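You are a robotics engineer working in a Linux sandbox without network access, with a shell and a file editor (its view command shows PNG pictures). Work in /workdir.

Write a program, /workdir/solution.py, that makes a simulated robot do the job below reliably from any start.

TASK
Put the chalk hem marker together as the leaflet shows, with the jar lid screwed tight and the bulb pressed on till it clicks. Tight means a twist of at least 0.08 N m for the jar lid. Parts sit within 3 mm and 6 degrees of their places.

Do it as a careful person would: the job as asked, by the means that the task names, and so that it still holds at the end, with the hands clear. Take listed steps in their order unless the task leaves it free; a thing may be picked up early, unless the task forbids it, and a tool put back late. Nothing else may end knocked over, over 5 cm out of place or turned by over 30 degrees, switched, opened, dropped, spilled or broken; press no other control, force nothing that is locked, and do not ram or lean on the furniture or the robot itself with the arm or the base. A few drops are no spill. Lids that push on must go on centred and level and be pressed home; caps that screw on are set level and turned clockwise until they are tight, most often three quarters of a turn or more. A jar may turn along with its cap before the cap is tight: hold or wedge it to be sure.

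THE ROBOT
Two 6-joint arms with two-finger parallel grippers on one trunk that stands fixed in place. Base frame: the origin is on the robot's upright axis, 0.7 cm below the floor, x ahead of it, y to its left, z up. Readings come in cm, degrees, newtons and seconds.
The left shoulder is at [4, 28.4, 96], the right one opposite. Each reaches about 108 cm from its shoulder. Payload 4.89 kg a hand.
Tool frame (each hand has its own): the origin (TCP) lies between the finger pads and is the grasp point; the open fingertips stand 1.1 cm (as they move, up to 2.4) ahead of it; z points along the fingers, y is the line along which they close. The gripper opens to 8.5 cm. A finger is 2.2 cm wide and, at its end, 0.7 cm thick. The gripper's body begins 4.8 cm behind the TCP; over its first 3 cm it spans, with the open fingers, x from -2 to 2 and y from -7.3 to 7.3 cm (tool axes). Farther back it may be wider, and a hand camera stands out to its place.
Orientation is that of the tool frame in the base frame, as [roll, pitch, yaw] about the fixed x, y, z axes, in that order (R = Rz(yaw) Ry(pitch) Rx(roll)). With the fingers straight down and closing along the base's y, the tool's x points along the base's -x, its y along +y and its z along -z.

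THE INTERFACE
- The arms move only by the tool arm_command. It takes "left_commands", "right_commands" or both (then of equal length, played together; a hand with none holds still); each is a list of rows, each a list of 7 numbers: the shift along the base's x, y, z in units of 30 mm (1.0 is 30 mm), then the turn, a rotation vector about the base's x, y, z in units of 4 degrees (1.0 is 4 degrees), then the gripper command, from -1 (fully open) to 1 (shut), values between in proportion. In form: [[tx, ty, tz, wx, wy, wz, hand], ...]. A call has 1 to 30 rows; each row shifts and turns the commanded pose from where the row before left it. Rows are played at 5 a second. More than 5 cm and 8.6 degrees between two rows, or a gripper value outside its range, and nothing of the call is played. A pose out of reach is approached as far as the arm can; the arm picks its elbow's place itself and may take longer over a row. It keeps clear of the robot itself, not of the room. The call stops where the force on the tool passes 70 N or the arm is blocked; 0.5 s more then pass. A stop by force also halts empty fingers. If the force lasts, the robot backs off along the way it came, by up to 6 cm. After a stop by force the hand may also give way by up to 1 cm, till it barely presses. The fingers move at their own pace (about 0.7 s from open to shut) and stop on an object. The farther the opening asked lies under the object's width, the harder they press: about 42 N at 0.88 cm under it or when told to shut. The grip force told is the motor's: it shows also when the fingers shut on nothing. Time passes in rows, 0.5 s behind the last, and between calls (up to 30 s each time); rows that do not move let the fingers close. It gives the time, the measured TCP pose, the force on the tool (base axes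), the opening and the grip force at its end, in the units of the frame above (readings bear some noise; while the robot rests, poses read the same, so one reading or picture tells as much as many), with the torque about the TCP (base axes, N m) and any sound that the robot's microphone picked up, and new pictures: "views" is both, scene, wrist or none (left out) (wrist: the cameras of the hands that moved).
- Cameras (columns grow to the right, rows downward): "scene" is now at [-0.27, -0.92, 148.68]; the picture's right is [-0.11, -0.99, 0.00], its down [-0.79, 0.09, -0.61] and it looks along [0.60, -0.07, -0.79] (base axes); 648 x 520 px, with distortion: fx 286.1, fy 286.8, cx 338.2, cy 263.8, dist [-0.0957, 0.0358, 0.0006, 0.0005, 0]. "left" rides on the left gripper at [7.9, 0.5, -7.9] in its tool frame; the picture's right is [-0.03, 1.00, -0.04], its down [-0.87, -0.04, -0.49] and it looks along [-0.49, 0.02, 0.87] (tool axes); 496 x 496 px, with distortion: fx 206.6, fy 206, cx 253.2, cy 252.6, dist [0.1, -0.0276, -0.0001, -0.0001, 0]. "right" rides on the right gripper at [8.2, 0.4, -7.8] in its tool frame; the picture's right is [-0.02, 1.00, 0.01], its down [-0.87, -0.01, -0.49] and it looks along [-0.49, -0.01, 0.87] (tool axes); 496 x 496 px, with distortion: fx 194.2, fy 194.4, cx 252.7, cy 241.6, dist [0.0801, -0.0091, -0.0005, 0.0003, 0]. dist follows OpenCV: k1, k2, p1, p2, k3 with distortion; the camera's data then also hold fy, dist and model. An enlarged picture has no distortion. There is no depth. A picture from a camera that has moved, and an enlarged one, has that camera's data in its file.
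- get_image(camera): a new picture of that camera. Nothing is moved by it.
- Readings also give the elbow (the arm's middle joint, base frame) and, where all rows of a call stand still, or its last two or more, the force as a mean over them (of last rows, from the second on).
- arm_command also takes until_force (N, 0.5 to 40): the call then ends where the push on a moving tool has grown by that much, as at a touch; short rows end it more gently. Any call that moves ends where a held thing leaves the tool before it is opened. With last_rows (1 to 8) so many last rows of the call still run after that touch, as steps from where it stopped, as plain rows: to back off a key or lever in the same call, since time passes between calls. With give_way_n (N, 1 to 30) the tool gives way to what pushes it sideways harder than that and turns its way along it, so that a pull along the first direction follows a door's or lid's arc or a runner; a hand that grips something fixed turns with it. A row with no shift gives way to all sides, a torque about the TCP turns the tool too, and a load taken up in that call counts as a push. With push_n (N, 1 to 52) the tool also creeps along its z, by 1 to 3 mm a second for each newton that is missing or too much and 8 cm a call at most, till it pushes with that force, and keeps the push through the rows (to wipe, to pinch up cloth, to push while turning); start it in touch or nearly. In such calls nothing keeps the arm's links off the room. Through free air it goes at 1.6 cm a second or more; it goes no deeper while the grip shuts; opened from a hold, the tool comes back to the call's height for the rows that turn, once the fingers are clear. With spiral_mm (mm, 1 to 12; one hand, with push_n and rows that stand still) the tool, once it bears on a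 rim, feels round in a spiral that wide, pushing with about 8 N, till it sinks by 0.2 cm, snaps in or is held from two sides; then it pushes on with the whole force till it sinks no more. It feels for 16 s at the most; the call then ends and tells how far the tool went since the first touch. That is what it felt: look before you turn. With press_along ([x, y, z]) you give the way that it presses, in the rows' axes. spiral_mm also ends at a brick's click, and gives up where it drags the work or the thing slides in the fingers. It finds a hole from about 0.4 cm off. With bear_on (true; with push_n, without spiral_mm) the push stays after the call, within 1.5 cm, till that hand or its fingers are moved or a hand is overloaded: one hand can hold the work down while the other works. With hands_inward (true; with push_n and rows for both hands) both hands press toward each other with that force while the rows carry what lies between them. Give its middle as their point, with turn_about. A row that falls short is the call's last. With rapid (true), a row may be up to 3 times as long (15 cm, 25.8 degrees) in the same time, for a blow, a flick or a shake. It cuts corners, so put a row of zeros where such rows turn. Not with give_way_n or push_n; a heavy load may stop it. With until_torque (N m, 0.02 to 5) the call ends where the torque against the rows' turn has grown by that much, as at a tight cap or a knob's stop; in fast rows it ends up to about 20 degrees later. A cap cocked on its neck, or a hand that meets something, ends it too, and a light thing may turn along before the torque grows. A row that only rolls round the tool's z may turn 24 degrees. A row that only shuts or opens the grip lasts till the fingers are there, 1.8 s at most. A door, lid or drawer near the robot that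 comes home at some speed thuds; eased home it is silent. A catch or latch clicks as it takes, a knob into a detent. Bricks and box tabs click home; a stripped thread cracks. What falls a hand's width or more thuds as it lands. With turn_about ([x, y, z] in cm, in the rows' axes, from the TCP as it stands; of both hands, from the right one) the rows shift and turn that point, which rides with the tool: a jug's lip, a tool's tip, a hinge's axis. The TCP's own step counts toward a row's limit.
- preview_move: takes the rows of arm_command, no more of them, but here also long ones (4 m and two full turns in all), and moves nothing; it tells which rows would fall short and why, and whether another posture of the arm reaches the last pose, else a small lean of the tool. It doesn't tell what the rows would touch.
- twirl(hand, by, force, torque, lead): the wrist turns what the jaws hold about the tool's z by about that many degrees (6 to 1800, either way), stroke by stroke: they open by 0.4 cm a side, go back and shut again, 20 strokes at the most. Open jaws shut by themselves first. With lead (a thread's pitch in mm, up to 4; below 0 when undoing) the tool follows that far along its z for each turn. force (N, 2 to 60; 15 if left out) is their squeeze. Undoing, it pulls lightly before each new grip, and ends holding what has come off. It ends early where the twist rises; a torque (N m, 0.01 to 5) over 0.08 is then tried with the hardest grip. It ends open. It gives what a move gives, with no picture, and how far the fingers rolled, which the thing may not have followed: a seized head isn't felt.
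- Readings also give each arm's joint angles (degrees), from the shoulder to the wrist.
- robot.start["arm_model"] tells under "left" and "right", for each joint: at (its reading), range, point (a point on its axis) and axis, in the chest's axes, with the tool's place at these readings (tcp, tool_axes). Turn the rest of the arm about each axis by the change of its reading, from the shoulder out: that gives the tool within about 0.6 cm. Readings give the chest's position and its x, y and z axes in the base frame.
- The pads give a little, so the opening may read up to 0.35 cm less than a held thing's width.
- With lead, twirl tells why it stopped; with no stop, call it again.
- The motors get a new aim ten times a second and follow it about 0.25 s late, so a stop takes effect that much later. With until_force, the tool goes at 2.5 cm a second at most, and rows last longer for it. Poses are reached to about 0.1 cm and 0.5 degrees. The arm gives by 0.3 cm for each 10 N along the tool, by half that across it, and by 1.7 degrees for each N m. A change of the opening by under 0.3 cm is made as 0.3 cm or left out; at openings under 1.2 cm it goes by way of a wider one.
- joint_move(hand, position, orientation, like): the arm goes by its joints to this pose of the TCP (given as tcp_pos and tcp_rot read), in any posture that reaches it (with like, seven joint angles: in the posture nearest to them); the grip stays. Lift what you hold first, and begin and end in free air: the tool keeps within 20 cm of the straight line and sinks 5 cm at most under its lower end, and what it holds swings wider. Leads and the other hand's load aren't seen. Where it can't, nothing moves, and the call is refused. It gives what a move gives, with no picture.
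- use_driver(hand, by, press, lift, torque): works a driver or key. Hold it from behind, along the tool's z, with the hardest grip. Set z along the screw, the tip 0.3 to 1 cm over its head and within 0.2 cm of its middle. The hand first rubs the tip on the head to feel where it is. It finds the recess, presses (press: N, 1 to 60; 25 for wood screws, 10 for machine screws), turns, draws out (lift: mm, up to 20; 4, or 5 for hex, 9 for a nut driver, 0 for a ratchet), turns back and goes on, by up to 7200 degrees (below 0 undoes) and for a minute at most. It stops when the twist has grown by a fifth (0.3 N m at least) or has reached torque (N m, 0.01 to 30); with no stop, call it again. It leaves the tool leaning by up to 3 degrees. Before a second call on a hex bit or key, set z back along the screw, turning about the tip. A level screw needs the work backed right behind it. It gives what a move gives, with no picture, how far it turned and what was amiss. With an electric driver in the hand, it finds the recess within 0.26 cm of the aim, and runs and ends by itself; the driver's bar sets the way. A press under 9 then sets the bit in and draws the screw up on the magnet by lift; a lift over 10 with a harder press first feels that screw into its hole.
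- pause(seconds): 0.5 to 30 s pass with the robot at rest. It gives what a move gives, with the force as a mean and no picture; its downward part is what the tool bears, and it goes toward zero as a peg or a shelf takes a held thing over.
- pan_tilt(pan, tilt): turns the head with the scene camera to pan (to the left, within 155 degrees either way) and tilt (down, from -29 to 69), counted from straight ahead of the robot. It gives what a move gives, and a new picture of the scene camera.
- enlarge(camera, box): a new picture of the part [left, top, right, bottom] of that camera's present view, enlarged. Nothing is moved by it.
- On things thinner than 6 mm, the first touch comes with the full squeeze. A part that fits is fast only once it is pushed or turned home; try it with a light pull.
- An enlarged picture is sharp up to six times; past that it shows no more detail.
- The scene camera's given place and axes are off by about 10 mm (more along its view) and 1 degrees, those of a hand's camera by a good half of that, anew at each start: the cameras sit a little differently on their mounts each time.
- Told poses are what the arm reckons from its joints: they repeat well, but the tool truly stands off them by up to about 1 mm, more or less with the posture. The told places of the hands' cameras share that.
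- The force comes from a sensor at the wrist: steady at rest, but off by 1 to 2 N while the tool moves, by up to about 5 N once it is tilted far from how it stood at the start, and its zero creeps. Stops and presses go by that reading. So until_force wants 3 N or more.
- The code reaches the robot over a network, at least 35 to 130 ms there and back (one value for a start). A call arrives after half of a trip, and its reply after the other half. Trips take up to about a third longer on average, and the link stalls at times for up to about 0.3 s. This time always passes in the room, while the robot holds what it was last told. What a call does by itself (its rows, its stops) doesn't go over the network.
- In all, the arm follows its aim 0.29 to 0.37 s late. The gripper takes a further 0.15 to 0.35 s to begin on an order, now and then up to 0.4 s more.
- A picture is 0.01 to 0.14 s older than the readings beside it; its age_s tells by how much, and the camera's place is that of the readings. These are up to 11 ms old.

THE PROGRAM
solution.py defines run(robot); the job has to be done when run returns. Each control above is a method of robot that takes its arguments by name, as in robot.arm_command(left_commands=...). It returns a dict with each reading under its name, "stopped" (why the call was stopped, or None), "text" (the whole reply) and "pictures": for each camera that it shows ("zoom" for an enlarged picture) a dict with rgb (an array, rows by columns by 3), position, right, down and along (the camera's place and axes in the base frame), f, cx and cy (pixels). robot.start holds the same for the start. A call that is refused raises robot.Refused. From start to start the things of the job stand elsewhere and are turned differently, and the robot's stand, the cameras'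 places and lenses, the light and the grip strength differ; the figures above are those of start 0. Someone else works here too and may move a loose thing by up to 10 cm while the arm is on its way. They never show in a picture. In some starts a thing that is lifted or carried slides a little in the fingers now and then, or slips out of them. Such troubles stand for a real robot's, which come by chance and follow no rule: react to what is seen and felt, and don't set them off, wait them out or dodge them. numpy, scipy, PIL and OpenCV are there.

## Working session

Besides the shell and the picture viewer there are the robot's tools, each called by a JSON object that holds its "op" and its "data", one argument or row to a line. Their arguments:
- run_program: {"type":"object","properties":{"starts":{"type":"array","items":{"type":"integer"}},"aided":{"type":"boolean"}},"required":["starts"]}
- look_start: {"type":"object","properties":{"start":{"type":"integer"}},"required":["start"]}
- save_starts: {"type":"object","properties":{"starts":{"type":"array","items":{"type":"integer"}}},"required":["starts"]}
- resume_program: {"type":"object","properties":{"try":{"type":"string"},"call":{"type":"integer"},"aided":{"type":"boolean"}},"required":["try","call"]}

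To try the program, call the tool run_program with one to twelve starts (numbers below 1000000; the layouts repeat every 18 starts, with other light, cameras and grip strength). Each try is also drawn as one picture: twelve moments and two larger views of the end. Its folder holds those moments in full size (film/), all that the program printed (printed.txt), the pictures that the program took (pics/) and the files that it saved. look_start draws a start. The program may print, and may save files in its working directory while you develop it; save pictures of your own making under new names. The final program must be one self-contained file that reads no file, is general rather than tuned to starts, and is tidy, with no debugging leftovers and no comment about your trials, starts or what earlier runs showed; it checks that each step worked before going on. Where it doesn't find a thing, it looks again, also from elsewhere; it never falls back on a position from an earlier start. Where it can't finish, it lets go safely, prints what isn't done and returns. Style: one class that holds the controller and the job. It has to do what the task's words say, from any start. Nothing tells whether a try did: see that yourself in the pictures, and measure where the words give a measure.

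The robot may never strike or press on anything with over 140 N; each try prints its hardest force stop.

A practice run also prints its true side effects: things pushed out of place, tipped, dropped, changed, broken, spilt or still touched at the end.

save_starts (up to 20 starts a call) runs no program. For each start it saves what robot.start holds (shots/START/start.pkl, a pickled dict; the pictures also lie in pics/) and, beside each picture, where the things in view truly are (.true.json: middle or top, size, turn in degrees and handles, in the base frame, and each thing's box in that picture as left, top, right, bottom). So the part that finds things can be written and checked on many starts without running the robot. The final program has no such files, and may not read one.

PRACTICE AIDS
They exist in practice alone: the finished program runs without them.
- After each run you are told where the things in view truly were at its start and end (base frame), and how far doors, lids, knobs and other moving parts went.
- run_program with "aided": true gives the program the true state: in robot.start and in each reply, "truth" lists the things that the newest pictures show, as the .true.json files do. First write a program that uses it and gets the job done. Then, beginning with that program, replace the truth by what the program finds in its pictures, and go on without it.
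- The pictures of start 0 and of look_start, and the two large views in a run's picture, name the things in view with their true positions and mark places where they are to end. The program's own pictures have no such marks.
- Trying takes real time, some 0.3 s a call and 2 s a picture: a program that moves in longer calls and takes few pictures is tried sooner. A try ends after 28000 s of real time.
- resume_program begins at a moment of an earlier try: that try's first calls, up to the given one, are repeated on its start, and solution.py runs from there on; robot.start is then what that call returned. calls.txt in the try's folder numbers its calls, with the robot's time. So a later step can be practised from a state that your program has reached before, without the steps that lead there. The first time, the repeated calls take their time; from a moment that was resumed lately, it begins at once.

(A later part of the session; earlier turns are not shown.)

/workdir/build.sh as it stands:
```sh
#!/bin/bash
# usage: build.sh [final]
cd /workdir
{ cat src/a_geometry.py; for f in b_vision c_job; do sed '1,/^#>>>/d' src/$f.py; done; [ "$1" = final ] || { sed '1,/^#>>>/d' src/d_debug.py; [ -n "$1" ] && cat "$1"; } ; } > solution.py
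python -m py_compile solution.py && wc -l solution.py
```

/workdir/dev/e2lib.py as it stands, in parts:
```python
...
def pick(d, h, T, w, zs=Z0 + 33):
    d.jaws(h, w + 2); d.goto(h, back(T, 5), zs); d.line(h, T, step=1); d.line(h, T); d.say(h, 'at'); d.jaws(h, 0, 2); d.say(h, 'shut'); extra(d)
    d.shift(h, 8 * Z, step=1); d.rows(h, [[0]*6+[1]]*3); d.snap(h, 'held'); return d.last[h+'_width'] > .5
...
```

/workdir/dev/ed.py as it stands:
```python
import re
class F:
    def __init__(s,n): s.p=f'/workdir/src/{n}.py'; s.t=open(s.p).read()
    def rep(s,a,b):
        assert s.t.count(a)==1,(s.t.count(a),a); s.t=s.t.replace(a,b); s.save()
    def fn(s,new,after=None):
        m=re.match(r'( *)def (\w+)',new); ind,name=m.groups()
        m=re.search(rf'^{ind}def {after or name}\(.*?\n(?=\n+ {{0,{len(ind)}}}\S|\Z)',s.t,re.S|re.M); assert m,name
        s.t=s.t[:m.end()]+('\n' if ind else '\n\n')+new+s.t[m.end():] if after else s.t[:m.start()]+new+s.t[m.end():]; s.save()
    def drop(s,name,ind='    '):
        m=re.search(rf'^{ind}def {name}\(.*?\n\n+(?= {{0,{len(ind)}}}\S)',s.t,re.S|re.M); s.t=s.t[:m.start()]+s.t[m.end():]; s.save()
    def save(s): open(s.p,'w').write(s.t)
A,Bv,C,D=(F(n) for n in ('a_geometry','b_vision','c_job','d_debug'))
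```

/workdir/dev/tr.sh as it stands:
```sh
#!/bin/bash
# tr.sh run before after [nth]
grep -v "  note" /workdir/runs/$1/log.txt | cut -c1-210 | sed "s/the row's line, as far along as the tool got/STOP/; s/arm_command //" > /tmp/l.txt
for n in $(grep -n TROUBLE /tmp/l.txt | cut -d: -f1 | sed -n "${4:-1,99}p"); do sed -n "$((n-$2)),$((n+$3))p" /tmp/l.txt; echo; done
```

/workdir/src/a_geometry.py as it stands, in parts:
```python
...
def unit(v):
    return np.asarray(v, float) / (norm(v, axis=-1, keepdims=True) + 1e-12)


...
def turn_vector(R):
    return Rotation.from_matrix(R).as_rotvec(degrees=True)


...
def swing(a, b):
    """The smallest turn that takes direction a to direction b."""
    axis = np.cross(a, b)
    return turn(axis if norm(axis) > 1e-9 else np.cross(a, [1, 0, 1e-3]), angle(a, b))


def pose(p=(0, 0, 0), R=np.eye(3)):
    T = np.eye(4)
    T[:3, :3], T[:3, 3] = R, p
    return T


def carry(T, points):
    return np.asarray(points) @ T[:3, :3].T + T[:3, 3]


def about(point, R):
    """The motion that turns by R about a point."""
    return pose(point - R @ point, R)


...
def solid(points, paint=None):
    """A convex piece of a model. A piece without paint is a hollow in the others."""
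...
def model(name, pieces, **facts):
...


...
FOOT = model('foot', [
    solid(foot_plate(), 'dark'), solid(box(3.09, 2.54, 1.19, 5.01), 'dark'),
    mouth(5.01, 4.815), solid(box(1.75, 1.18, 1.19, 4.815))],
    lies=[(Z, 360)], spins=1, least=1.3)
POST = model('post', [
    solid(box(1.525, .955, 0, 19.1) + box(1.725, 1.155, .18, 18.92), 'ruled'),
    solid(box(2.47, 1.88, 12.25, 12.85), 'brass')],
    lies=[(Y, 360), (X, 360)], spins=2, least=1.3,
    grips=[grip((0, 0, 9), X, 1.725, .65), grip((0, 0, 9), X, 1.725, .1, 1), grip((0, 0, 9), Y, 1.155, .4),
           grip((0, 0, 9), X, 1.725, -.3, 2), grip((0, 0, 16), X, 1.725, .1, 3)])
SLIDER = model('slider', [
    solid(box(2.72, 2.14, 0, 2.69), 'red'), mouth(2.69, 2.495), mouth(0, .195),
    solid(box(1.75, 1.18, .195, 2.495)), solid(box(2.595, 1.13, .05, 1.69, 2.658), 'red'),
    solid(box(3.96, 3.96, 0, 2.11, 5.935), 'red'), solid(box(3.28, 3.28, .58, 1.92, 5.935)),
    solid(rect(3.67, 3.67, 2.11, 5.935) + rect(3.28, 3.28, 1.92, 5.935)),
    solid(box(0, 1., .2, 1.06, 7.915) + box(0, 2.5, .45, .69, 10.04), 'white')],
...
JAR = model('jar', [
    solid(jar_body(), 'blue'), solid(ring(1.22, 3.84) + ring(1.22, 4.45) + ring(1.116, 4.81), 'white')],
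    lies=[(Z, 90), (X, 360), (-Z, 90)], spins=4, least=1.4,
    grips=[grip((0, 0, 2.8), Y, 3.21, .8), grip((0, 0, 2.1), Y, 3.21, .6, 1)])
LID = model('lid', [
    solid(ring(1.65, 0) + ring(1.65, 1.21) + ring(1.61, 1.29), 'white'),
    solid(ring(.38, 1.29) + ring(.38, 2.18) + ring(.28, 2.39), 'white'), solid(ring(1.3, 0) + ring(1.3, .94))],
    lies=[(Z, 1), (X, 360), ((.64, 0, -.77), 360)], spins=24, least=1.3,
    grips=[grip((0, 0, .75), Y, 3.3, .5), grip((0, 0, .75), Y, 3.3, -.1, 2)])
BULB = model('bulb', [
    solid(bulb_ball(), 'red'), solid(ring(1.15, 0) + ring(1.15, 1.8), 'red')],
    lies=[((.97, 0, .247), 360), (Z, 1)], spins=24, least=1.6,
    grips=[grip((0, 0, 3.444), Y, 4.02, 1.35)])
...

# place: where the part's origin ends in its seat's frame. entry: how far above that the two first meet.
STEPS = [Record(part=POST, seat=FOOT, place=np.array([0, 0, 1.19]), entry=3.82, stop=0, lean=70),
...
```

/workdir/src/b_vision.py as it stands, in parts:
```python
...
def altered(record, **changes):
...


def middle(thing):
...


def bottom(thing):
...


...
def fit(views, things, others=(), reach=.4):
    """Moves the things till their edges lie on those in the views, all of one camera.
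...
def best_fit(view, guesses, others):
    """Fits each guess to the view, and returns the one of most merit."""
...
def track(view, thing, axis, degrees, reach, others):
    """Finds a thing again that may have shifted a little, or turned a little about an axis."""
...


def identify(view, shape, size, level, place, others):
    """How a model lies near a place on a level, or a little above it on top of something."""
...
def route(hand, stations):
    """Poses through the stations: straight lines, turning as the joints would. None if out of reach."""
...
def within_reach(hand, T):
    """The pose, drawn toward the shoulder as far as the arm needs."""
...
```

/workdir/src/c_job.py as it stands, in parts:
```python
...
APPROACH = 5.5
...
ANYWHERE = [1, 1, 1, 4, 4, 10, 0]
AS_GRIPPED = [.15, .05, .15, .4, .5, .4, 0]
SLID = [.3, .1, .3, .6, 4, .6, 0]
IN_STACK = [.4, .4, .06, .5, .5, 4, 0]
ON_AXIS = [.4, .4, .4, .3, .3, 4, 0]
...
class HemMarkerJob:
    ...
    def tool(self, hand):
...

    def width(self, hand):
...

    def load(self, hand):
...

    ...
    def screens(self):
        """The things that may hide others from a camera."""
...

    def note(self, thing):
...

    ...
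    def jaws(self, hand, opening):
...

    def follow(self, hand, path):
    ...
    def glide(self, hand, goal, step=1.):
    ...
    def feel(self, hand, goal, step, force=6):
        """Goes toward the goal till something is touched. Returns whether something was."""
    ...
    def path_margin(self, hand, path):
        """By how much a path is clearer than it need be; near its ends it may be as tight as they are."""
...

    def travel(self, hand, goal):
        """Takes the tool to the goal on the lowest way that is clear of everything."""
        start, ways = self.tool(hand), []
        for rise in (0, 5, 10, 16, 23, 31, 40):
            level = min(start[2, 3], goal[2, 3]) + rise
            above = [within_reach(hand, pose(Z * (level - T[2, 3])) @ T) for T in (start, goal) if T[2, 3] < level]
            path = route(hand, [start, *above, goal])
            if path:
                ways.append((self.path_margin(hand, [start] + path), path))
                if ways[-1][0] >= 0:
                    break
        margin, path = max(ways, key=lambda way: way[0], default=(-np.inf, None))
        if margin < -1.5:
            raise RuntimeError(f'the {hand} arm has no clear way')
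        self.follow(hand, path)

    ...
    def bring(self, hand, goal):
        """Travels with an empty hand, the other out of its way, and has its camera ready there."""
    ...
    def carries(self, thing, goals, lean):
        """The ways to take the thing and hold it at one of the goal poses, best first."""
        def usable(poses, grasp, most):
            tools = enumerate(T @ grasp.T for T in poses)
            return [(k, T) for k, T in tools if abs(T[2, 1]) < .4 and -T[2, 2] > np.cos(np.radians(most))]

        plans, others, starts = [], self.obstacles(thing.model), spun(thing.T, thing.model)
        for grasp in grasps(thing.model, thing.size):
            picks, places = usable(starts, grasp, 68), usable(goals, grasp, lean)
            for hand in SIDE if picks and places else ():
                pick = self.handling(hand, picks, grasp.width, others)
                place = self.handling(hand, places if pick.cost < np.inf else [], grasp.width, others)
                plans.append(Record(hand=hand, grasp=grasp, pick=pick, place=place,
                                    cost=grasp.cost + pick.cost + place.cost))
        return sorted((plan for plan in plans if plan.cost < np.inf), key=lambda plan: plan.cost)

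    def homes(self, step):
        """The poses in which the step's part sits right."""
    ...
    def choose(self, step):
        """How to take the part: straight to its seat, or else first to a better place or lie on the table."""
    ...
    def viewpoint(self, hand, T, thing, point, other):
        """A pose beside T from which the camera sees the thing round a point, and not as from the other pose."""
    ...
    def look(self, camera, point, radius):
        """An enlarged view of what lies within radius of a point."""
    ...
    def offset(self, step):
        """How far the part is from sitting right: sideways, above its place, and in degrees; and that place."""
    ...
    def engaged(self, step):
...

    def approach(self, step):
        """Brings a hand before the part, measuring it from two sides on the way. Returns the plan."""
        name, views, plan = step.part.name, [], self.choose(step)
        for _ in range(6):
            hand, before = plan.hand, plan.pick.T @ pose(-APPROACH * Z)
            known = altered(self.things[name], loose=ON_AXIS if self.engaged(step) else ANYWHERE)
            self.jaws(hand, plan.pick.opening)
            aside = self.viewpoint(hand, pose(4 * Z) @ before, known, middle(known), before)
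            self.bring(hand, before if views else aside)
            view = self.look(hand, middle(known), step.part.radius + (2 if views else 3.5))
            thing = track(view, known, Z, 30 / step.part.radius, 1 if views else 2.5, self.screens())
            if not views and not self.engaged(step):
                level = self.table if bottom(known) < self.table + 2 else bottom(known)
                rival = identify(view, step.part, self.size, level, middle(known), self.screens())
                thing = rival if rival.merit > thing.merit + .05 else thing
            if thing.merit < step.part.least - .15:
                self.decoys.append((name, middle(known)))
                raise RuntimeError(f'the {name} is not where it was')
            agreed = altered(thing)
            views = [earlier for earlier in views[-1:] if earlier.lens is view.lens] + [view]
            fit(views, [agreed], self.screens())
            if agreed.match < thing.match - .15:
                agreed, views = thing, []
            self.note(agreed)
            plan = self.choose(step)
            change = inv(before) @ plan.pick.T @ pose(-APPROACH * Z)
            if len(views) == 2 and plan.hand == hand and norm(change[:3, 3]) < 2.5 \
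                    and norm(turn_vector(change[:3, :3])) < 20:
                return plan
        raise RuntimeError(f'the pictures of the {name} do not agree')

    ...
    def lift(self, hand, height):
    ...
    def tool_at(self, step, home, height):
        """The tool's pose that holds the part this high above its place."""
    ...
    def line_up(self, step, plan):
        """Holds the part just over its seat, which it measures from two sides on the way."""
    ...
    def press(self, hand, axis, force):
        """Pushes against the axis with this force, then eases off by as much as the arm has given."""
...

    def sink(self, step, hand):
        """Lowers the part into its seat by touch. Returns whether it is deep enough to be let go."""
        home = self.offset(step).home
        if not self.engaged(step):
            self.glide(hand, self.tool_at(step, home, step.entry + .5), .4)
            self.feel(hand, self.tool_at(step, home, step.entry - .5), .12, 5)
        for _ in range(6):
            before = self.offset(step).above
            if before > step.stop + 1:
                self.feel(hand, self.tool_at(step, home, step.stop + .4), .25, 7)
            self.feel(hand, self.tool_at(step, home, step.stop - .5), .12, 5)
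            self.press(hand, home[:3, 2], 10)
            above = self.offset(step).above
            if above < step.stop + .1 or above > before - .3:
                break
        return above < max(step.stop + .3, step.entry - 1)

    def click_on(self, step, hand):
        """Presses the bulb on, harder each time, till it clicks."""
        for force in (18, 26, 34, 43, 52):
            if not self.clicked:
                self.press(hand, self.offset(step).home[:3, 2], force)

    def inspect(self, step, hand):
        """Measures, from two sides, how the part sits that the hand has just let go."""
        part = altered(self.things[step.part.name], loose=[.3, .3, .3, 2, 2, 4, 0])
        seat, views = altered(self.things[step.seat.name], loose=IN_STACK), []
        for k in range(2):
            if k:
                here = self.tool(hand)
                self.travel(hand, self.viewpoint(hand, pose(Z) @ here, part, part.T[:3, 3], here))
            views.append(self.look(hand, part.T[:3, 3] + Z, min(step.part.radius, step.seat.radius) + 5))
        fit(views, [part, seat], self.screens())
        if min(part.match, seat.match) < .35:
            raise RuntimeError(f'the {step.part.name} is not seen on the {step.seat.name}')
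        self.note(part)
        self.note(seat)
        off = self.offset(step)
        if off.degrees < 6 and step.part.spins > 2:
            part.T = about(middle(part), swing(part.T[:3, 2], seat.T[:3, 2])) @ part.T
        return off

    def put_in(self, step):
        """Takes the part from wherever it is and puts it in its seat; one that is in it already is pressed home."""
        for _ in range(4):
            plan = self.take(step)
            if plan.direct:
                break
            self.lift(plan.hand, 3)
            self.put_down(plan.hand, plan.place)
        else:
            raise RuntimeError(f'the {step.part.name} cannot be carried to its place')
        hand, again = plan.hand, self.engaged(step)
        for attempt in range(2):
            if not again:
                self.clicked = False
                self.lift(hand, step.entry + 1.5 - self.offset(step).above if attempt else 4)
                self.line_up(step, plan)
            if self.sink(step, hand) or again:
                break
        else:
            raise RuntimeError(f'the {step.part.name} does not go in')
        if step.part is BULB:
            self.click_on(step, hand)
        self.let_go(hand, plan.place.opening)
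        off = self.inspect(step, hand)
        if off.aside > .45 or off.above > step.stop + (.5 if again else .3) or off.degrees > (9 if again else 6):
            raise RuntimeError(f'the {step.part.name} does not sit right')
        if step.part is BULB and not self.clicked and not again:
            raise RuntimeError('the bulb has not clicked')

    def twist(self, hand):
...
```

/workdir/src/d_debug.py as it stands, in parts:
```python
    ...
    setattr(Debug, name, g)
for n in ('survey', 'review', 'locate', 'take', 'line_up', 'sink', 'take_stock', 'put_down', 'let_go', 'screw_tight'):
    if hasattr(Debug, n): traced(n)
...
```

```bash
cd /workdir/dev && python - <<'EOF'
from ed import *
A.fn('''def squashed(shape, share):
    """The model with only this share of its width along y."""
    return model(shape.name, [solid(piece.corners * (1, share, 1), piece.paint) for piece in shape.pieces])
''', after='model')
i=A.t.index("# place: where the part's origin")
A.t=A.t[:i]+'''
def joint(part, seat, place, entry, lean, stop=0., blind=False):
    """How a part goes on its seat.

    Its origin ends at place in the seat's frame. The two first meet at the height entry above
    that, and a light push takes it to the height stop. The hand may lean by up to lean.
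    A blind seat cannot be measured by the hand's camera while the part is over it.
    """
    return Record(part=part, seat=seat, place=np.array(place), entry=entry, lean=lean, stop=stop, blind=blind)


STEPS = [joint(POST, FOOT, (0, 0, 1.19), entry=3.82, lean=70),
         joint(SLIDER, POST, (0, 0, 12.87), entry=6.23, lean=35, blind=True),
         joint(JAR, SLIDER, (5.935, 0, .58), entry=1.53, lean=20),
         joint(LID, JAR, (0, 0, 3.87), entry=.94, lean=20, stop=.49),
         joint(BULB, LID, (0, 0, 1.33), entry=1.06, lean=65, stop=.15, blind=True)]
'''; A.save()
Bv.fn('''def ways(hand, start, goal, laden):
    """Lists of stations that lead from start to goal, the lowest first.

    A load stays near the table till it is close to its goal, so that it cannot fall far.
    """
    back = (start - goal)[:3, 3] * (1, 1, 0)
    if laden and goal[2, 3] > start[2, 3] + 8:
        for short, rise in product((0, 7, 13, 20), (2, 6)):
            top = pose(unit(back) * min(short, norm(back))) @ goal
            yield [start, pose(rise * Z) @ start, pose((start[2, 3] + rise - top[2, 3]) * Z) @ top, top, goal]
    for rise in (0, 5, 10, 16, 23, 31, 40):
        level = min(start[2, 3], goal[2, 3]) + rise
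        above = [within_reach(hand, pose(Z * (level - T[2, 3])) @ T) for T in (start, goal) if T[2, 3] < level]
        yield [start, *above, goal]
''', after='within_reach')
C.fn('''    def travel(self, hand, goal):
        """Takes the tool to the goal on the lowest way that is clear of everything."""
        start, paths = self.tool(hand), [(-np.inf, None)]
        for stations in ways(hand, start, goal, self.load(hand)):
            if path := route(hand, stations):
                paths.append((self.path_margin(hand, [start] + path), path))
                if paths[-1][0] >= 0:
                    break
        margin, path = max(paths, key=lambda way: way[0])
        if margin < -1.5:
            raise RuntimeError(f'the {hand} arm has no clear way')
        self.follow(hand, path)
''')
C.rep('''                plans.append(Record(hand=hand, grasp=grasp, pick=pick, place=place,
                                    cost=grasp.cost + pick.cost + place.cost))
        return sorted((plan for plan in plans if plan.cost < np.inf), key=lambda plan: plan.cost)
''','''                if place.cost < np.inf:
                    cost = grasp.cost + pick.cost + place.cost - 1.5 * alike(self.tool(hand), pick.T, 16, 12)
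                    plans.append(Record(hand=hand, grasp=grasp, pick=pick, place=place, cost=cost))
        return sorted(plans, key=lambda plan: plan.cost)
''')
A.fn('''def alike(A, B, distance, degrees):
    """Whether two poses lie within this distance and this turn of each other."""
    return norm((A - B)[:3, 3]) < distance and norm(turn_vector(A[:3, :3] @ B[:3, :3].T)) < degrees
''', after='about')
C.fn('''    def approach(self, step):
        """Brings a hand before the part, measuring it from two sides on the way. Returns the plan."""
        name, views, plan = step.part.name, [], self.choose(step)
        for _ in range(6):
            hand, before = plan.hand, plan.pick.T @ pose(-APPROACH * Z)
            known = altered(self.things[name], loose=ON_AXIS if self.engaged(step) else ANYWHERE)
            self.jaws(hand, plan.pick.opening)
            self.bring(hand, before if views else self.viewpoint(hand, pose(4 * Z) @ before, known, middle(known), before))
            view = self.look(hand, middle(known), step.part.radius + (2 if views else 3.5))
            thing = track(view, known, Z, 30 / step.part.radius, 1 if views else 2.5, self.screens())
            if not views and not self.engaged(step):
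                level = self.table if bottom(known) < self.table + 2 else bottom(known)
                rival = identify(view, step.part, self.size, level, middle(known), self.screens())
                thing = rival if rival.merit > thing.merit + .05 else thing
            if thing.merit < step.part.least - .15:
                self.decoys.append((name, middle(known)))
                raise RuntimeError(f'the {name} is not where it was')
            unmoved = views and views[-1].lens is view.lens and norm(middle(thing) - middle(known)) < .8
            views = views[-1:] + [view] if unmoved else [view]
            fit(views, [thing], self.screens())
            self.note(thing)
            plan = self.choose(step)
            if unmoved and plan.hand == hand and alike(before, plan.pick.T @ pose(-APPROACH * Z), 2.5, 20):
                return plan
        raise RuntimeError(f'the pictures of the {name} do not agree')
''')
C.fn('''    def in_fingers(self, view, gripped, width):
        """How a part of this width lies in the fingers: as it was gripped, unless it has clearly slid."""
        share = (self.width(gripped.hand) + .17) / width
        shown = altered(gripped, model=squashed(gripped.model, share)) if share < .97 else gripped
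        still = best_fit(view, [altered(shown, loose=AS_GRIPPED)], self.screens())
        slid = track(view, altered(shown, loose=SLID), Y, 15, 1.5, self.screens())
        return altered(slid if slid.merit > still.merit + .17 else still, model=gripped.model)
''', after='tool_at')
C.fn('''    def line_up(self, step, plan, from_aside):
        """Holds the part just over its seat, by pictures that show them both."""
        hand, views, seat = plan.hand, [], None
        gripped, known = self.things[step.part.name], altered(self.things[step.seat.name], loose=IN_STACK)
        for _ in range(5):
            home = self.homes(step)[plan.place.index]
            over, opening = self.tool_at(step, home, step.entry + 1.2), carry(home, step.entry * Z)
            if from_aside and not views:
                over = self.viewpoint(hand, pose(1.5 * Z) @ over, known, opening, over)
            self.travel(hand, over)
            held = carry(self.tool(hand), middle(gripped))
            view = self.look(hand, (held + opening) / 2, norm(held - opening) / 2 + 5)
            views = views[:1] + [view] if from_aside else [view]
            seat = seat or track(view, known, Z, 4, 2, self.screens())
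            if seat.match < .5:
                raise RuntimeError(f'the {step.seat.name} is not where it was')
            fit(views, [self.note(altered(seat))], self.screens(), .3)
            if len(views) > from_aside:
                part, off = self.note(self.in_fingers(view, gripped, plan.grasp.width)), self.offset(step)
                if part.match > .5 and off.aside < .4 and off.degrees < 3 and off.above > step.entry + .4:
                    return
        raise RuntimeError(f'the {step.part.name} could not be lined up with the {step.seat.name}')
''')
C.fn('''    def enter(self, step, hand):
        """Feels the part into the mouth of its seat, trying a little to each side if it lands on the rim."""
        home, across = self.offset(step).home, self.tool(hand)[:3, 1]
        for forth, side in ((0, 0), (.2, 0), (-.2, 0), (0, .2), (0, -.2), (.4, 0), (-.4, 0)):
            aim = pose(forth * np.cross(Z, across) + side * across) @ home
            if forth or side:
                self.lift(hand, .6)
            self.glide(hand, self.tool_at(step, aim, step.entry + .5), .4)
            self.feel(hand, self.tool_at(step, aim, step.entry - .7), .12, 5)
            inside = max(step.stop + .25, step.entry - .5)
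            if self.offset(step).above > inside:
                self.press(hand, home[:3, 2], 8)
            if self.offset(step).above < inside:
                return True
        return False
''', after='press')
C.fn('''    def sink(self, step, hand):
        """Pushes the part down its seat. Returns whether it is deep enough to be let go."""
        home, origin = self.offset(step).home, (self.tool(hand) @ self.load(hand).T)[:3, 3]
        aim = home @ pose(carry(inv(home), origin) * (1, 1, 0))
        for _ in range(6):
            before = self.offset(step).above
            if before > step.stop + 1:
                self.feel(hand, self.tool_at(step, aim, step.stop + .4), .25, 7)
            self.feel(hand, self.tool_at(step, aim, step.stop - .5), .12, 5)
            self.press(hand, home[:3, 2], 10)
            above = self.offset(step).above
            if above < step.stop + .1 or above > before - .3:
                break
        return step.stop - .9 < above < max(step.stop + .3, step.entry - 1)
''')
C.rep('''        for attempt in range(2):
            if not again:
                self.clicked = False
                self.lift(hand, step.entry + 1.5 - self.offset(step).above if attempt else 4)
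                self.line_up(step, plan)
            if self.sink(step, hand) or again:
                break
        else:
            raise RuntimeError(f'the {step.part.name} does not go in')
        if step.part is BULB:
            self.click_on(step, hand)
        self.let_go''','''        if again:
            self.sink(step, hand)
            self.click_on(step, hand)
        else:
            self.lift(hand, 4)
            self.insert(step, plan)
        self.let_go''')
C.rep('''        if step.part is BULB and not self.clicked and not again:
            raise RuntimeError('the bulb has not clicked')
''','')
C.fn('''    def click_on(self, step, hand):
        """Presses the bulb on, harder each time, till it clicks. Returns False if a click is missing."""
        for force in (18, 26, 34, 43, 52):
            if step.part is not BULB or self.clicked:
                return True
            self.press(hand, self.offset(step).home[:3, 2], force)
        return self.clicked
''')
C.fn('''    def insert(self, step, plan):
        """Carries the part to its seat and pushes it in."""
        hand, self.clicked = plan.hand, False
        for from_aside in (step.blind, True):
            self.line_up(step, plan, from_aside)
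            if self.enter(step, hand) and self.sink(step, hand) and self.click_on(step, hand):
                return
            self.lift(hand, step.entry + 1.5 - self.offset(step).above)
        raise RuntimeError(f'the {step.part.name} does not go in')
''', after='click_on')
C.fn('''    def inspect(self, step, hand):
        """Measures, from two sides, how the part sits that the hand has just let go."""
        part = altered(self.things[step.part.name], loose=[.3, .3, .3, 2, 2, 4, 0])
        seat, here = altered(self.things[step.seat.name], loose=IN_STACK), self.tool(hand)
        origin, radius = part.T[:3, 3], min(step.part.radius, step.seat.radius) + 5
        views = [self.look(hand, origin + Z, radius)]
        self.travel(hand, self.viewpoint(hand, pose(Z) @ here, part, origin, here))
        views.append(self.look(hand, origin + Z, radius))
        seated = altered(part, T=self.offset(step).home @ pose(step.stop * Z))
        part = max((best_fit(view, [part, seated], self.screens()) for view in views), key=lambda thing: thing.merit)
        if part.match < .45:
            raise RuntimeError(f'the {step.part.name} is not seen on the {step.seat.name}')
        fit(views, [self.note(part), self.note(seat)], self.screens())
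        off = self.offset(step)
        if off.degrees < 6 and step.part.spins > 2:
            part.T = about(middle(part), swing(part.T[:3, 2], seat.T[:3, 2])) @ part.T
        return off
''')
D.rep("'take_stock', ","'take_stock', 'enter', ")
EOF
cd ..; ./build.sh
```

```text
1584 solution.py
```

{"op": "run_program", "data": {
  "starts": [108,110,111,113,114,115],
  "aided": true
}}

```text
start 108: the program ran to its end; ended at 350 s after 189 calls; force stops 0; side effects: none; picture: runs/015_start108/film.png
truly, at the start (base frame, cm): hem marker foot middle [77.6, -5.7, 77.1], turned -7.0 degrees; ruled post middle [42.5, 12.1, 76.5], turned -19.0 degrees; nozzle slider middle [67.6, -18.3, 76.0], turned -67.0 degrees; chalk jar middle [59.4, -9.3, 77.0], turned -166.0 degrees; jar lid middle [51.3, -0.8, 75.9], turned -57.0 degrees; puffer bulb middle [83.4, -26.1, 76.5], turned -70.0 degrees; leaflet middle [94.5, 15.1, 88.6], turned -49.0 degrees; post rest middle [44.9, 12.2, 75.6], turned -47.0 degrees; black crepe swatch middle [85.8, -40.2, 76.4], turned -24.0 degrees
truly, at the end (base frame, cm): hem marker foot middle [77.6, -5.7, 77.1], turned -7.0 degrees; ruled post middle [74.7, -5.3, 85.1], turned 173.0 degrees; nozzle slider middle [78.9, -5.8, 89.6], turned -7.0 degrees; chalk jar middle [59.4, -9.3, 77.0], turned -166.0 degrees; jar lid middle [51.3, -0.8, 75.9], turned -57.0 degrees; puffer bulb middle [83.4, -26.1, 76.5], turned -70.0 degrees
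The post is on the foot.
Trouble: the slider does not sit right.
Trouble: the slider does not sit right.
Trouble: the slider does not sit right.
Trouble: the slider does not sit right.
Trouble: the slider does not sit right.
Not done: slider, jar, lid, bulb
t 350.2 views 62 calls 189 cpu 57

start 110: the program ran to its end; ended at 180 s after 89 calls; force stops 0; side effects: none; picture: runs/015_start110/film.png
truly, at the start (base frame, cm): hem marker foot middle [58.4, 11.3, 75.5], turned -147.0 degrees; ruled post middle [44.8, 25.9, 75.2], turned -50.0 degrees; nozzle slider middle [71.5, -12.6, 74.4], turned 4.0 degrees; chalk jar middle [52.8, 1.6, 75.4], turned 174.0 degrees; jar lid middle [72.6, 0.9, 74.2], turned -107.0 degrees; puffer bulb middle [82.5, -2.5, 74.9], turned -170.0 degrees; leaflet middle [79.3, 28.7, 85.9], turned -51.0 degrees; post rest middle [45.0, 22.9, 73.8], turned -43.0 degrees; black crepe swatch middle [78.5, -28.8, 74.7], turned -56.0 degrees
truly, at the end (base frame, cm): hem marker foot middle [58.4, 11.3, 75.5], turned -147.0 degrees; ruled post middle [61.0, 13.0, 83.7], turned 34.0 degrees; nozzle slider middle [71.5, -12.6, 74.4], turned 4.0 degrees; chalk jar middle [52.8, 1.6, 75.4], turned 174.0 degrees; jar lid middle [72.6, 0.9, 74.2], turned -107.0 degrees; puffer bulb middle [82.5, -2.5, 74.9], turned -170.0 degrees; post rest middle [45.0, 22.9, 73.8], turned -43.0 degrees
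Trouble: the post slipped out of the fingers.
The post is on the foot.
Trouble: the right arm has no clear way.
Trouble: the right arm has no clear way.
Trouble: the right arm has no clear way.
Trouble: the right arm has no clear way.
Trouble: the right arm has no clear way.
Not done: slider, jar, lid, bulb
t 180.2 views 36 calls 89 cpu 42

start 111: the program ran to its end; ended at 570 s after 254 calls; force stops 0; side effects: none; picture: runs/015_start111/film.png
truly, at the start (base frame, cm): hem marker foot middle [67.5, -15.6, 75.7], turned -174.0 degrees; ruled post middle [62.3, -4.7, 75.5], turned -67.0 degrees; nozzle slider middle [57.1, -45.7, 74.6], turned -92.0 degrees; chalk jar middle [76.3, -37.5, 75.6], turned 105.0 degrees; jar lid middle [51.8, -14.4, 74.4], turned -179.0 degrees; puffer bulb middle [64.4, -28.9, 75.0], turned 89.0 degrees; post rest middle [65.4, -4.9, 74.1], turned -72.0 degrees; black crepe swatch middle [60.9, -68.0, 75.0], turned -57.0 degrees; green satin swatch middle [73.4, -59.9, 75.0], turned -57.0 degrees
truly, at the end (base frame, cm): hem marker foot middle [67.5, -15.6, 75.7], turned -174.0 degrees; ruled post middle [70.5, -15.2, 83.9], turned -174.0 degrees; nozzle slider middle [66.2, -15.6, 88.4], turned -174.0 degrees; chalk jar middle [64.5, -15.8, 89.7], turned -174.0 degrees; jar lid middle [64.4, -15.8, 92.4], turned 41.0 degrees; puffer bulb middle [64.3, -15.7, 95.4], turned 134.0 degrees
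The post is on the foot.
The slider is on the post.
Trouble: the jar is not where it was.
Trouble: the jar could not be lined up with the slider.
The jar is on the slider.
The lid is tight at 0.14 N m.
The lid is on the jar.
The bulb is on the lid.
t 570.3 views 80 calls 254 cpu 77

start 113: the program ran to its end; ended at 493 s after 219 calls; force stops 0; side effects: none; picture: runs/015_start113/film.png
truly, at the start (base frame, cm): hem marker foot middle [64.5, -34.6, 77.1], turned -88.0 degrees; ruled post middle [53.8, -20.8, 75.9], turned -80.0 degrees; nozzle slider middle [50.6, -55.8, 75.9], turned 63.0 degrees; chalk jar middle [57.2, -68.8, 77.0], turned -95.0 degrees; jar lid middle [51.1, -40.0, 75.8], turned -54.0 degrees; puffer bulb middle [48.0, -67.7, 76.4], turned 73.0 degrees; post rest middle [56.2, -21.7, 75.3], turned -53.0 degrees; black crepe swatch middle [46.0, -83.9, 76.3], turned -85.0 degrees; green satin swatch middle [60.7, -82.5, 76.3], turned -85.0 degrees; card rest middle [56.2, -87.4, 75.3], turned -85.0 degrees
truly, at the end (base frame, cm): hem marker foot middle [64.5, -34.6, 77.1], turned -88.0 degrees; ruled post middle [64.3, -31.5, 85.6], turned -88.0 degrees; nozzle slider middle [64.4, -36.1, 90.4], turned -88.0 degrees; chalk jar middle [64.5, -37.8, 91.8], turned 3.0 degrees; jar lid middle [64.5, -37.9, 94.5], turned 0.0 degrees; puffer bulb middle [64.5, -38.0, 97.7], turned -155.0 degrees
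The post is on the foot.
Trouble: the slider is not where it was.
The slider is on the post.
The jar is on the slider.
The lid is tight at 0.17 N m.
The lid is on the jar.
The bulb is on the lid.
t 493.1 views 67 calls 219 cpu 72

start 114: the program ran to its end; ended at 504 s after 235 calls; force stops 0; side effects: none; picture: runs/015_start114/film.png
truly, at the start (base frame, cm): hem marker foot middle [53.8, 12.7, 76.9], turned 13.0 degrees; ruled post middle [46.2, 27.1, 76.7], turned -37.0 degrees; nozzle slider middle [74.5, -12.2, 75.8], turned 103.0 degrees; chalk jar middle [78.4, 14.9, 76.9], turned -34.0 degrees; jar lid middle [81.5, -2.8, 75.7], turned 85.0 degrees; puffer bulb middle [70.6, 0.9, 76.3], turned -7.0 degrees; post rest middle [43.9, 25.8, 75.3], turned -59.0 degrees; leaflet middle [84.2, 35.5, 87.3], turned -60.0 degrees
truly, at the end (base frame, cm): hem marker foot middle [53.8, 12.7, 76.9], turned 13.0 degrees; ruled post middle [50.8, 12.0, 85.1], turned -167.0 degrees; nozzle slider middle [74.5, -12.2, 75.8], turned 102.0 degrees; chalk jar middle [78.4, 14.9, 76.9], turned -34.0 degrees; jar lid middle [81.5, -2.8, 75.7], turned 85.0 degrees; puffer bulb middle [70.6, 0.9, 76.3], turned -7.0 degrees
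Trouble: the post slipped out of the fingers.
The post is on the foot.
Trouble: the post is not where it was.
Trouble: the post is not where it was.
Trouble: the post is not where it was.
Trouble: the post is not where it was.
Not done: slider, jar, lid, bulb
t 503.1 views 82 calls 235 cpu 87

start 115: the program ran to its end; ended at 526 s after 224 calls; force stops 0; side effects: none; picture: runs/015_start115/film.png
truly, at the start (base frame, cm): hem marker foot middle [68.6, -42.3, 76.5], turned -161.0 degrees; ruled post middle [65.3, -18.6, 76.3], turned -73.0 degrees; nozzle slider middle [59.1, -31.7, 75.4], turned 10.0 degrees; chalk jar middle [68.0, -31.7, 76.5], turned -2.0 degrees; jar lid middle [49.9, -67.8, 75.3], turned 113.0 degrees; puffer bulb middle [62.4, -60.2, 75.9], turned -18.0 degrees; post rest middle [65.3, -18.6, 74.9], turned -73.0 degrees; black crepe swatch middle [50.8, -79.4, 75.9], turned -87.0 degrees; green satin swatch middle [65.7, -78.6, 75.9], turned -87.0 degrees; card rest middle [60.9, -83.3, 74.9], turned -87.0 degrees
truly, at the end (base frame, cm): hem marker foot middle [68.6, -42.3, 76.5], turned -161.0 degrees; ruled post middle [71.4, -41.3, 84.6], turned -161.0 degrees; nozzle slider middle [67.3, -42.8, 89.1], turned -161.0 degrees; chalk jar middle [65.8, -43.3, 90.4], turned -71.0 degrees; jar lid middle [65.7, -43.4, 93.0], turned -106.0 degrees; puffer bulb middle [65.6, -43.4, 96.0], turned 77.0 degrees
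The post is on the foot.
The slider is on the post.
The jar is on the slider.
Trouble: the lid is not where it was.
The lid is tight at 0.14 N m.
The lid is on the jar.
The bulb is on the lid.
t 525.8 views 67 calls 224 cpu 67
```

```bash
cd /workdir && (grep -E "INSPECT|note (post|slider|foot)" runs/015_start108/log.txt | sed -n '1,22p'; dev/tr.sh 015_start108 12 0 1; dev/tr.sh 015_start110 2 0 2; dev/tr.sh 015_start111 18 0 2;  dev/tr.sh 015_start114 5 0 2; grep -E "INSPECT|note (post|foot)" runs/015_start114/log.txt | head -n 16 | tail -n 5 )| cut -c1-170
```

```text
   7.5 #4   note foot  [75.8  -7.24 76.57] match 0.77 size 1.000 err [-1.8  -1.54 -0.53] tilt 0.5/0 yaw -6.8/-7.0
  34.3 #17   note foot  [77.62 -5.69 77.03] match 0.86 size 0.987 err [ 0.02  0.01 -0.07] tilt 0.2/0 yaw -6.6/-7.0
  40.2 #22   note post  [43.03 12.32 75.97] match 0.94 size 0.987 err [ 0.53  0.22 -0.53] tilt 95.2/96 yaw 161.9/-19.0
  40.2 #24   note slider  [ 68.04 -18.41  75.91] match 0.89 size 0.987 err [ 0.44 -0.11 -0.09] tilt 0.6/0 yaw -66.9/-67.0
  77.3 #40   note post  [42.45 12.21 76.37] match 0.93 size 0.987 err [-0.05  0.11 -0.13] tilt 95.6/96 yaw 161.1/-19.0
  82.5 #43   note post  [42.45 12.11 76.47] match 0.89 size 0.987 err [-0.05  0.01 -0.03] tilt 95.0/96 yaw 161.0/-19.0
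  90.2 #47   note post left [-0.39 -0.04  1.41] match 0.89 size 0.987 err [-0.05  0.01 -0.03] tilt 95.0/95 yaw 161.0/-19.0
 102.2 #51   note foot  [77.55 -5.78 77.05] match 0.95 size 0.987 err [-0.05 -0.08 -0.05] tilt 0.1/0 yaw -6.7/-7.0
 102.2 #51   note post left [-0.42 -0.03  1.38] match 0.81 size 0.987 err [-0.11 -0.13  0.07] tilt 0.3/0 yaw -6.9/173.0
 114.9 #57   note post  [74.5  -5.45 85.19] match 0.81 size 0.987 err [-0.1  -0.05  0.09] tilt 0.1/0 yaw -6.9/173.0
 120.7 #62   note post  [74.49 -5.39 85.18] match 0.89 size 0.987 err [-0.11 -0.09  0.08] tilt 0.7/0 yaw -7.5/173.0
 120.7 #62   note foot  [77.55 -5.78 77.05] match 0.95 size 0.987 err [-0.05 -0.08 -0.05] tilt 0.1/0 yaw -6.7/-7.0
 120.7 #62 INSPECT post aside 0.01 above -0.04 deg 1.08
 135.8 #67   note slider  [ 67.62 -18.34  75.95] match 0.94 size 0.987 err [ 0.02 -0.04 -0.05] tilt 0.3/0 yaw -66.9/-67.0
 143.3 #70   note slider  [ 67.61 -18.3   76.11] match 0.90 size 0.987 err [0.01 0.   0.11] tilt 1.0/0 yaw -67.0/-67.0
 151.1 #74   note slider right [-4.32 -0.06  1.52] match 0.90 size 0.987 err [-0.09  0.    0.11] tilt 1.0/0 yaw -67.0/-67.0
 158.7 #77   note post  [74.56 -5.4  84.5 ] match 0.74 size 0.987 err [-0.04 -0.1  -0.6 ] tilt 0.2/0 yaw -8.0/173.0
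 160.4 #79   note post  [74.56 -5.4  84.5 ] match 0.74 size 0.987 err [-0.04 -0.1  -0.6 ] tilt 0.2/0 yaw -8.0/173.0
 160.4 #79   note slider right [-4.46 -0.01  1.55] match 0.92 size 0.987 err [ 0.12 -0.04  0.  ] tilt 0.6/1 yaw -8.2/-8.0
 179.3 #88   note slider  [78.88 -5.85 89.81] match 0.92 size 0.987 err [ 0.18 -0.05  0.11] tilt 0.2/1 yaw -7.1/-7.0
 185.3 #93   note slider  [78.88 -5.85 89.59] match 0.83 size 0.987 err [ 0.08 -0.05 -0.01] tilt 1.4/1 yaw -6.7/-7.0
 185.3 #93   note post  [74.57 -5.37 84.52] match 0.80 size 0.987 err [-0.03 -0.07 -0.58] tilt 0.0/0 yaw -7.7/173.0
 160.4 #79 enter slider  cpu 42
 165.0 #81     {'until_force': 5}   [74.43 -5.33 96.26] F [0.0, -1.2, -0.6] M [0.17, 0.01, 0.04] w 2.09 above 5.55 aside 0.04  
 165.0 #81 sink slider  cpu 42
 170.1 #82     {'until_force': 7}  STOP  [74.45 -5.36 91.38] F [-0.9, -0.7, 0.3] M [0.07, -0.09, 0.03] w 2.09 above 0.67 aside 0.04  
 171.5 #83     {'until_force': 5}  STOP  [74.46 -5.35 91.38] F [-0.3, -1.3, 0.4] M [0.15, -0.01, 0.03] w 2.09 above 0.67 aside 0.05  
 173.8 #84     {'push_n': 10}   [74.49 -5.32 91.37] F [-1.5, -1.6, 9.3] M [0.05, 0.1, 0.04] w 2.09 above 0.66 aside 0.08  
 176.1 #86     {'until_force': 5}  STOP  [74.47 -5.33 91.38] F [-0.4, -1.0, 0.5] M [0.13, -0.03, 0.03] w 2.09 above 0.67 aside 0.06  
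 178.3 #87     {'push_n': 10}   [74.47 -5.31 91.38] F [-1.4, -1.2, 10.0] M [0.04, 0.15, 0.02] w 2.09 above 0.67 aside 0.08  
 179.3 #88 let_go   cpu 42
 185.3 #93   best_fit v35 slider merit 1.82 match 0.84 [78.95 -5.87 89.55] up [-0.02  0.    1.  ] err [ 0.15 -0.07 -0.05] tilt 1.4/1 yaw -6.6/-7.0
 185.3 #93   best_fit v36 slider merit 1.87 match 0.83 [78.88 -5.85 89.59] up [-0.02 -0.    1.  ] err [ 0.08 -0.05 -0.01] tilt 1.4/1 yaw -6.7/-7.0
 185.3 #93 INSPECT slider aside 0.04 above 0.61 deg 1.67
 185.3 #93 TROUBLE the slider does not sit right 3.28 3.77

 167.5 #83   best_fit v35 post merit 1.62 match 0.84 [61.07 13.02 83.65] up [-0.    0.01  1.  ] err [ 0.07  0.02 -0.05] tilt 0.7/0 yaw 34.0/34.0
 167.5 #83 INSPECT post aside 0.04 above -0.06 deg 1.26
 167.5 #83 TROUBLE the right arm has no clear way 3.00 3.31

 231.6 #114   track v48 jar merit 2.10 match 0.97 [ 71.14 -38.02  75.67] up [0. 0. 1.] err [-0.06  0.08  0.07] tilt 0.1/0 yaw 15.1/105.0
 231.6 #114   identify v48 jar merit 2.10 match 0.97 [ 71.14 -38.02  75.67] up [0. 0. 1.] err [-0.06  0.08  0.07] tilt 0.1/0 yaw 15.1/105.0
 231.6 #114   plan right direct cost 0.25 0.38 1.35 tcp [0.   0.   4.36] x [ 1. -0.  0.] lean 0 2 open 4.82 0.1s
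 236.2 #117   track v49 jar merit 2.08 match 0.94 [ 71.2  -38.02  75.65] up [-0.  0.  1.] err [-0.    0.08  0.05] tilt 0.2/0 yaw 15.1/105.0
 236.2 #117   plan right direct cost 0.21 0.33 1.37 tcp [0.   0.   4.36] x [ 1. -0.  0.] lean 0 2 open 4.82 0.2s
 241.1 #119     {'until_force': 6}   [ 71.14 -38.09  77.68] F [-0.1, -0.3, 0.6] M [0.04, 0.01, 0.01] w 4.80   
 246.3 #122 line_up jar   cpu 54
 251.2 #124   track v50 slider merit 1.14 match 0.76 [ 66.24 -15.64  88.42] up [-0.02 -0.    1.  ] err [0.04 0.06 0.02] tilt 1.4/1 yaw -174.7/-175.0
 251.2 #124   best_fit v50 jar merit 0.65 match 0.41 [-0.07  0.04  1.85] up [ 0.01  0.   -1.  ] err [-0.02  0.01  1.45] tilt 1.6/3 yaw -175.0/95.0
 251.2 #124   track v50 jar merit 1.31 match 0.69 [ 0.39 -0.09  2.77] up [-0.09  0.01 -1.  ] err [-0.45 -0.14  0.52] tilt 4.1/3 yaw -175.1/95.0
 253.4 #126   best_fit v51 jar merit 0.71 match 0.42 [-0.09  0.05  1.9 ] up [ 0.01  0.   -1.  ] err [-0.23  0.03  1.42] tilt 7.0/2 yaw -174.5/95.0
 253.4 #126   track v51 jar merit 1.12 match 0.55 [ 1.25 -0.12  2.46] up [-0.26  0.   -0.97] err [-1.47 -0.26  0.72] tilt 8.4/2 yaw -174.6/95.0
 255.4 #128   best_fit v52 jar merit 0.67 match 0.37 [-0.06  0.05  1.93] up [ 0.01  0.   -1.  ] err [-0.46  0.01  1.25] tilt 17.1/12 yaw -174.7/95.0
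 255.4 #128   track v52 jar merit 1.26 match 0.62 [ 0.23 -0.02  2.92] up [ 0.05  0.01 -1.  ] err [-0.46 -0.06  0.23] tilt 19.3/12 yaw -174.8/95.0
 257.6 #130   best_fit v53 jar merit 0.73 match 0.44 [-0.06  0.05  1.88] up [ 0.01  0.   -1.  ] err [0.   0.05 1.4 ] tilt 0.9/6 yaw -174.5/95.0
 257.6 #130   track v53 jar merit 1.28 match 0.61 [ 0.69 -0.09  2.79] up [-0.24  0.   -0.97] err [-0.74 -0.17  0.51] tilt 15.4/6 yaw -174.7/95.0
 259.8 #132   best_fit v54 jar merit 0.63 match 0.31 [-0.07  0.04  1.93] up [ 0.01  0.   -1.  ] err [-0.38 -0.01  1.32] tilt 15.8/11 yaw -174.6/96.0
 259.8 #132   track v54 jar merit 1.33 match 0.68 [ 0.12 -0.04  2.83] up [-0.05  0.01 -1.  ] err [-0.32 -0.09  0.4 ] tilt 12.6/11 yaw -174.8/96.0
 259.8 #132 TROUBLE the jar could not be lined up with the slider 3.28 3.17

 276.9 #145   track v60 slider merit 2.10 match 0.93 [ 74.5  -12.17  75.93] up [ 0.01 -0.    1.  ] err [0.   0.03 0.13] tilt 0.3/0 yaw 102.5/103.0
 276.9 #145   plan right direct cost 0.80 0.32 1.98 tcp [0.   0.   2.94] x [-1.  0.  0.] lean 0 3 open 3.74 0.2s
 282.2 #147     {'until_force': 6}   [ 75.42 -16.47  77.52] F [0.6, -0.3, 0.6] M [0.03, 0.08, 0.02] w 3.76   
 287.6 #150 line_up slider   cpu 63
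 297.3 #153   track v61 post merit 1.14 match 0.38 [50.66 11.41 85.89] up [ 0.   -0.05  1.  ] err [-0.14 -0.59  0.79] tilt 2.7/0 yaw 10.4/-167.0
 297.3 #153 TROUBLE the post is not where it was 3.33 2.11

 183.7 #101   note post  [56.09 29.39 75.6 ] match 0.86 size 1.002 err [-0.01 -0.01  0.  ] tilt 89.9/89 yaw 134.7/-45.0
 194.4 #106   note post  [56.21 29.43 75.58] match 0.91 size 1.002 err [0.01 0.13 0.28] tilt 86.2/88 yaw 135.6/-44.0
 199.3 #109   note post  [56.18 29.4  75.56] match 0.85 size 1.002 err [-0.02  0.1   0.26] tilt 86.7/88 yaw 135.6/-44.0
 207.6 #113   note post left [-0.42  0.06  2.02] match 0.85 size 1.002 err [-0.02  0.1   0.26] tilt 86.7/88 yaw 135.6/-44.0
 219.8 #117   note foot  [53.79 12.71 76.9 ] match 0.96 size 1.002 err [-0.01  0.01 -0.  ] tilt 0.2/0 yaw 12.6/13.0
```

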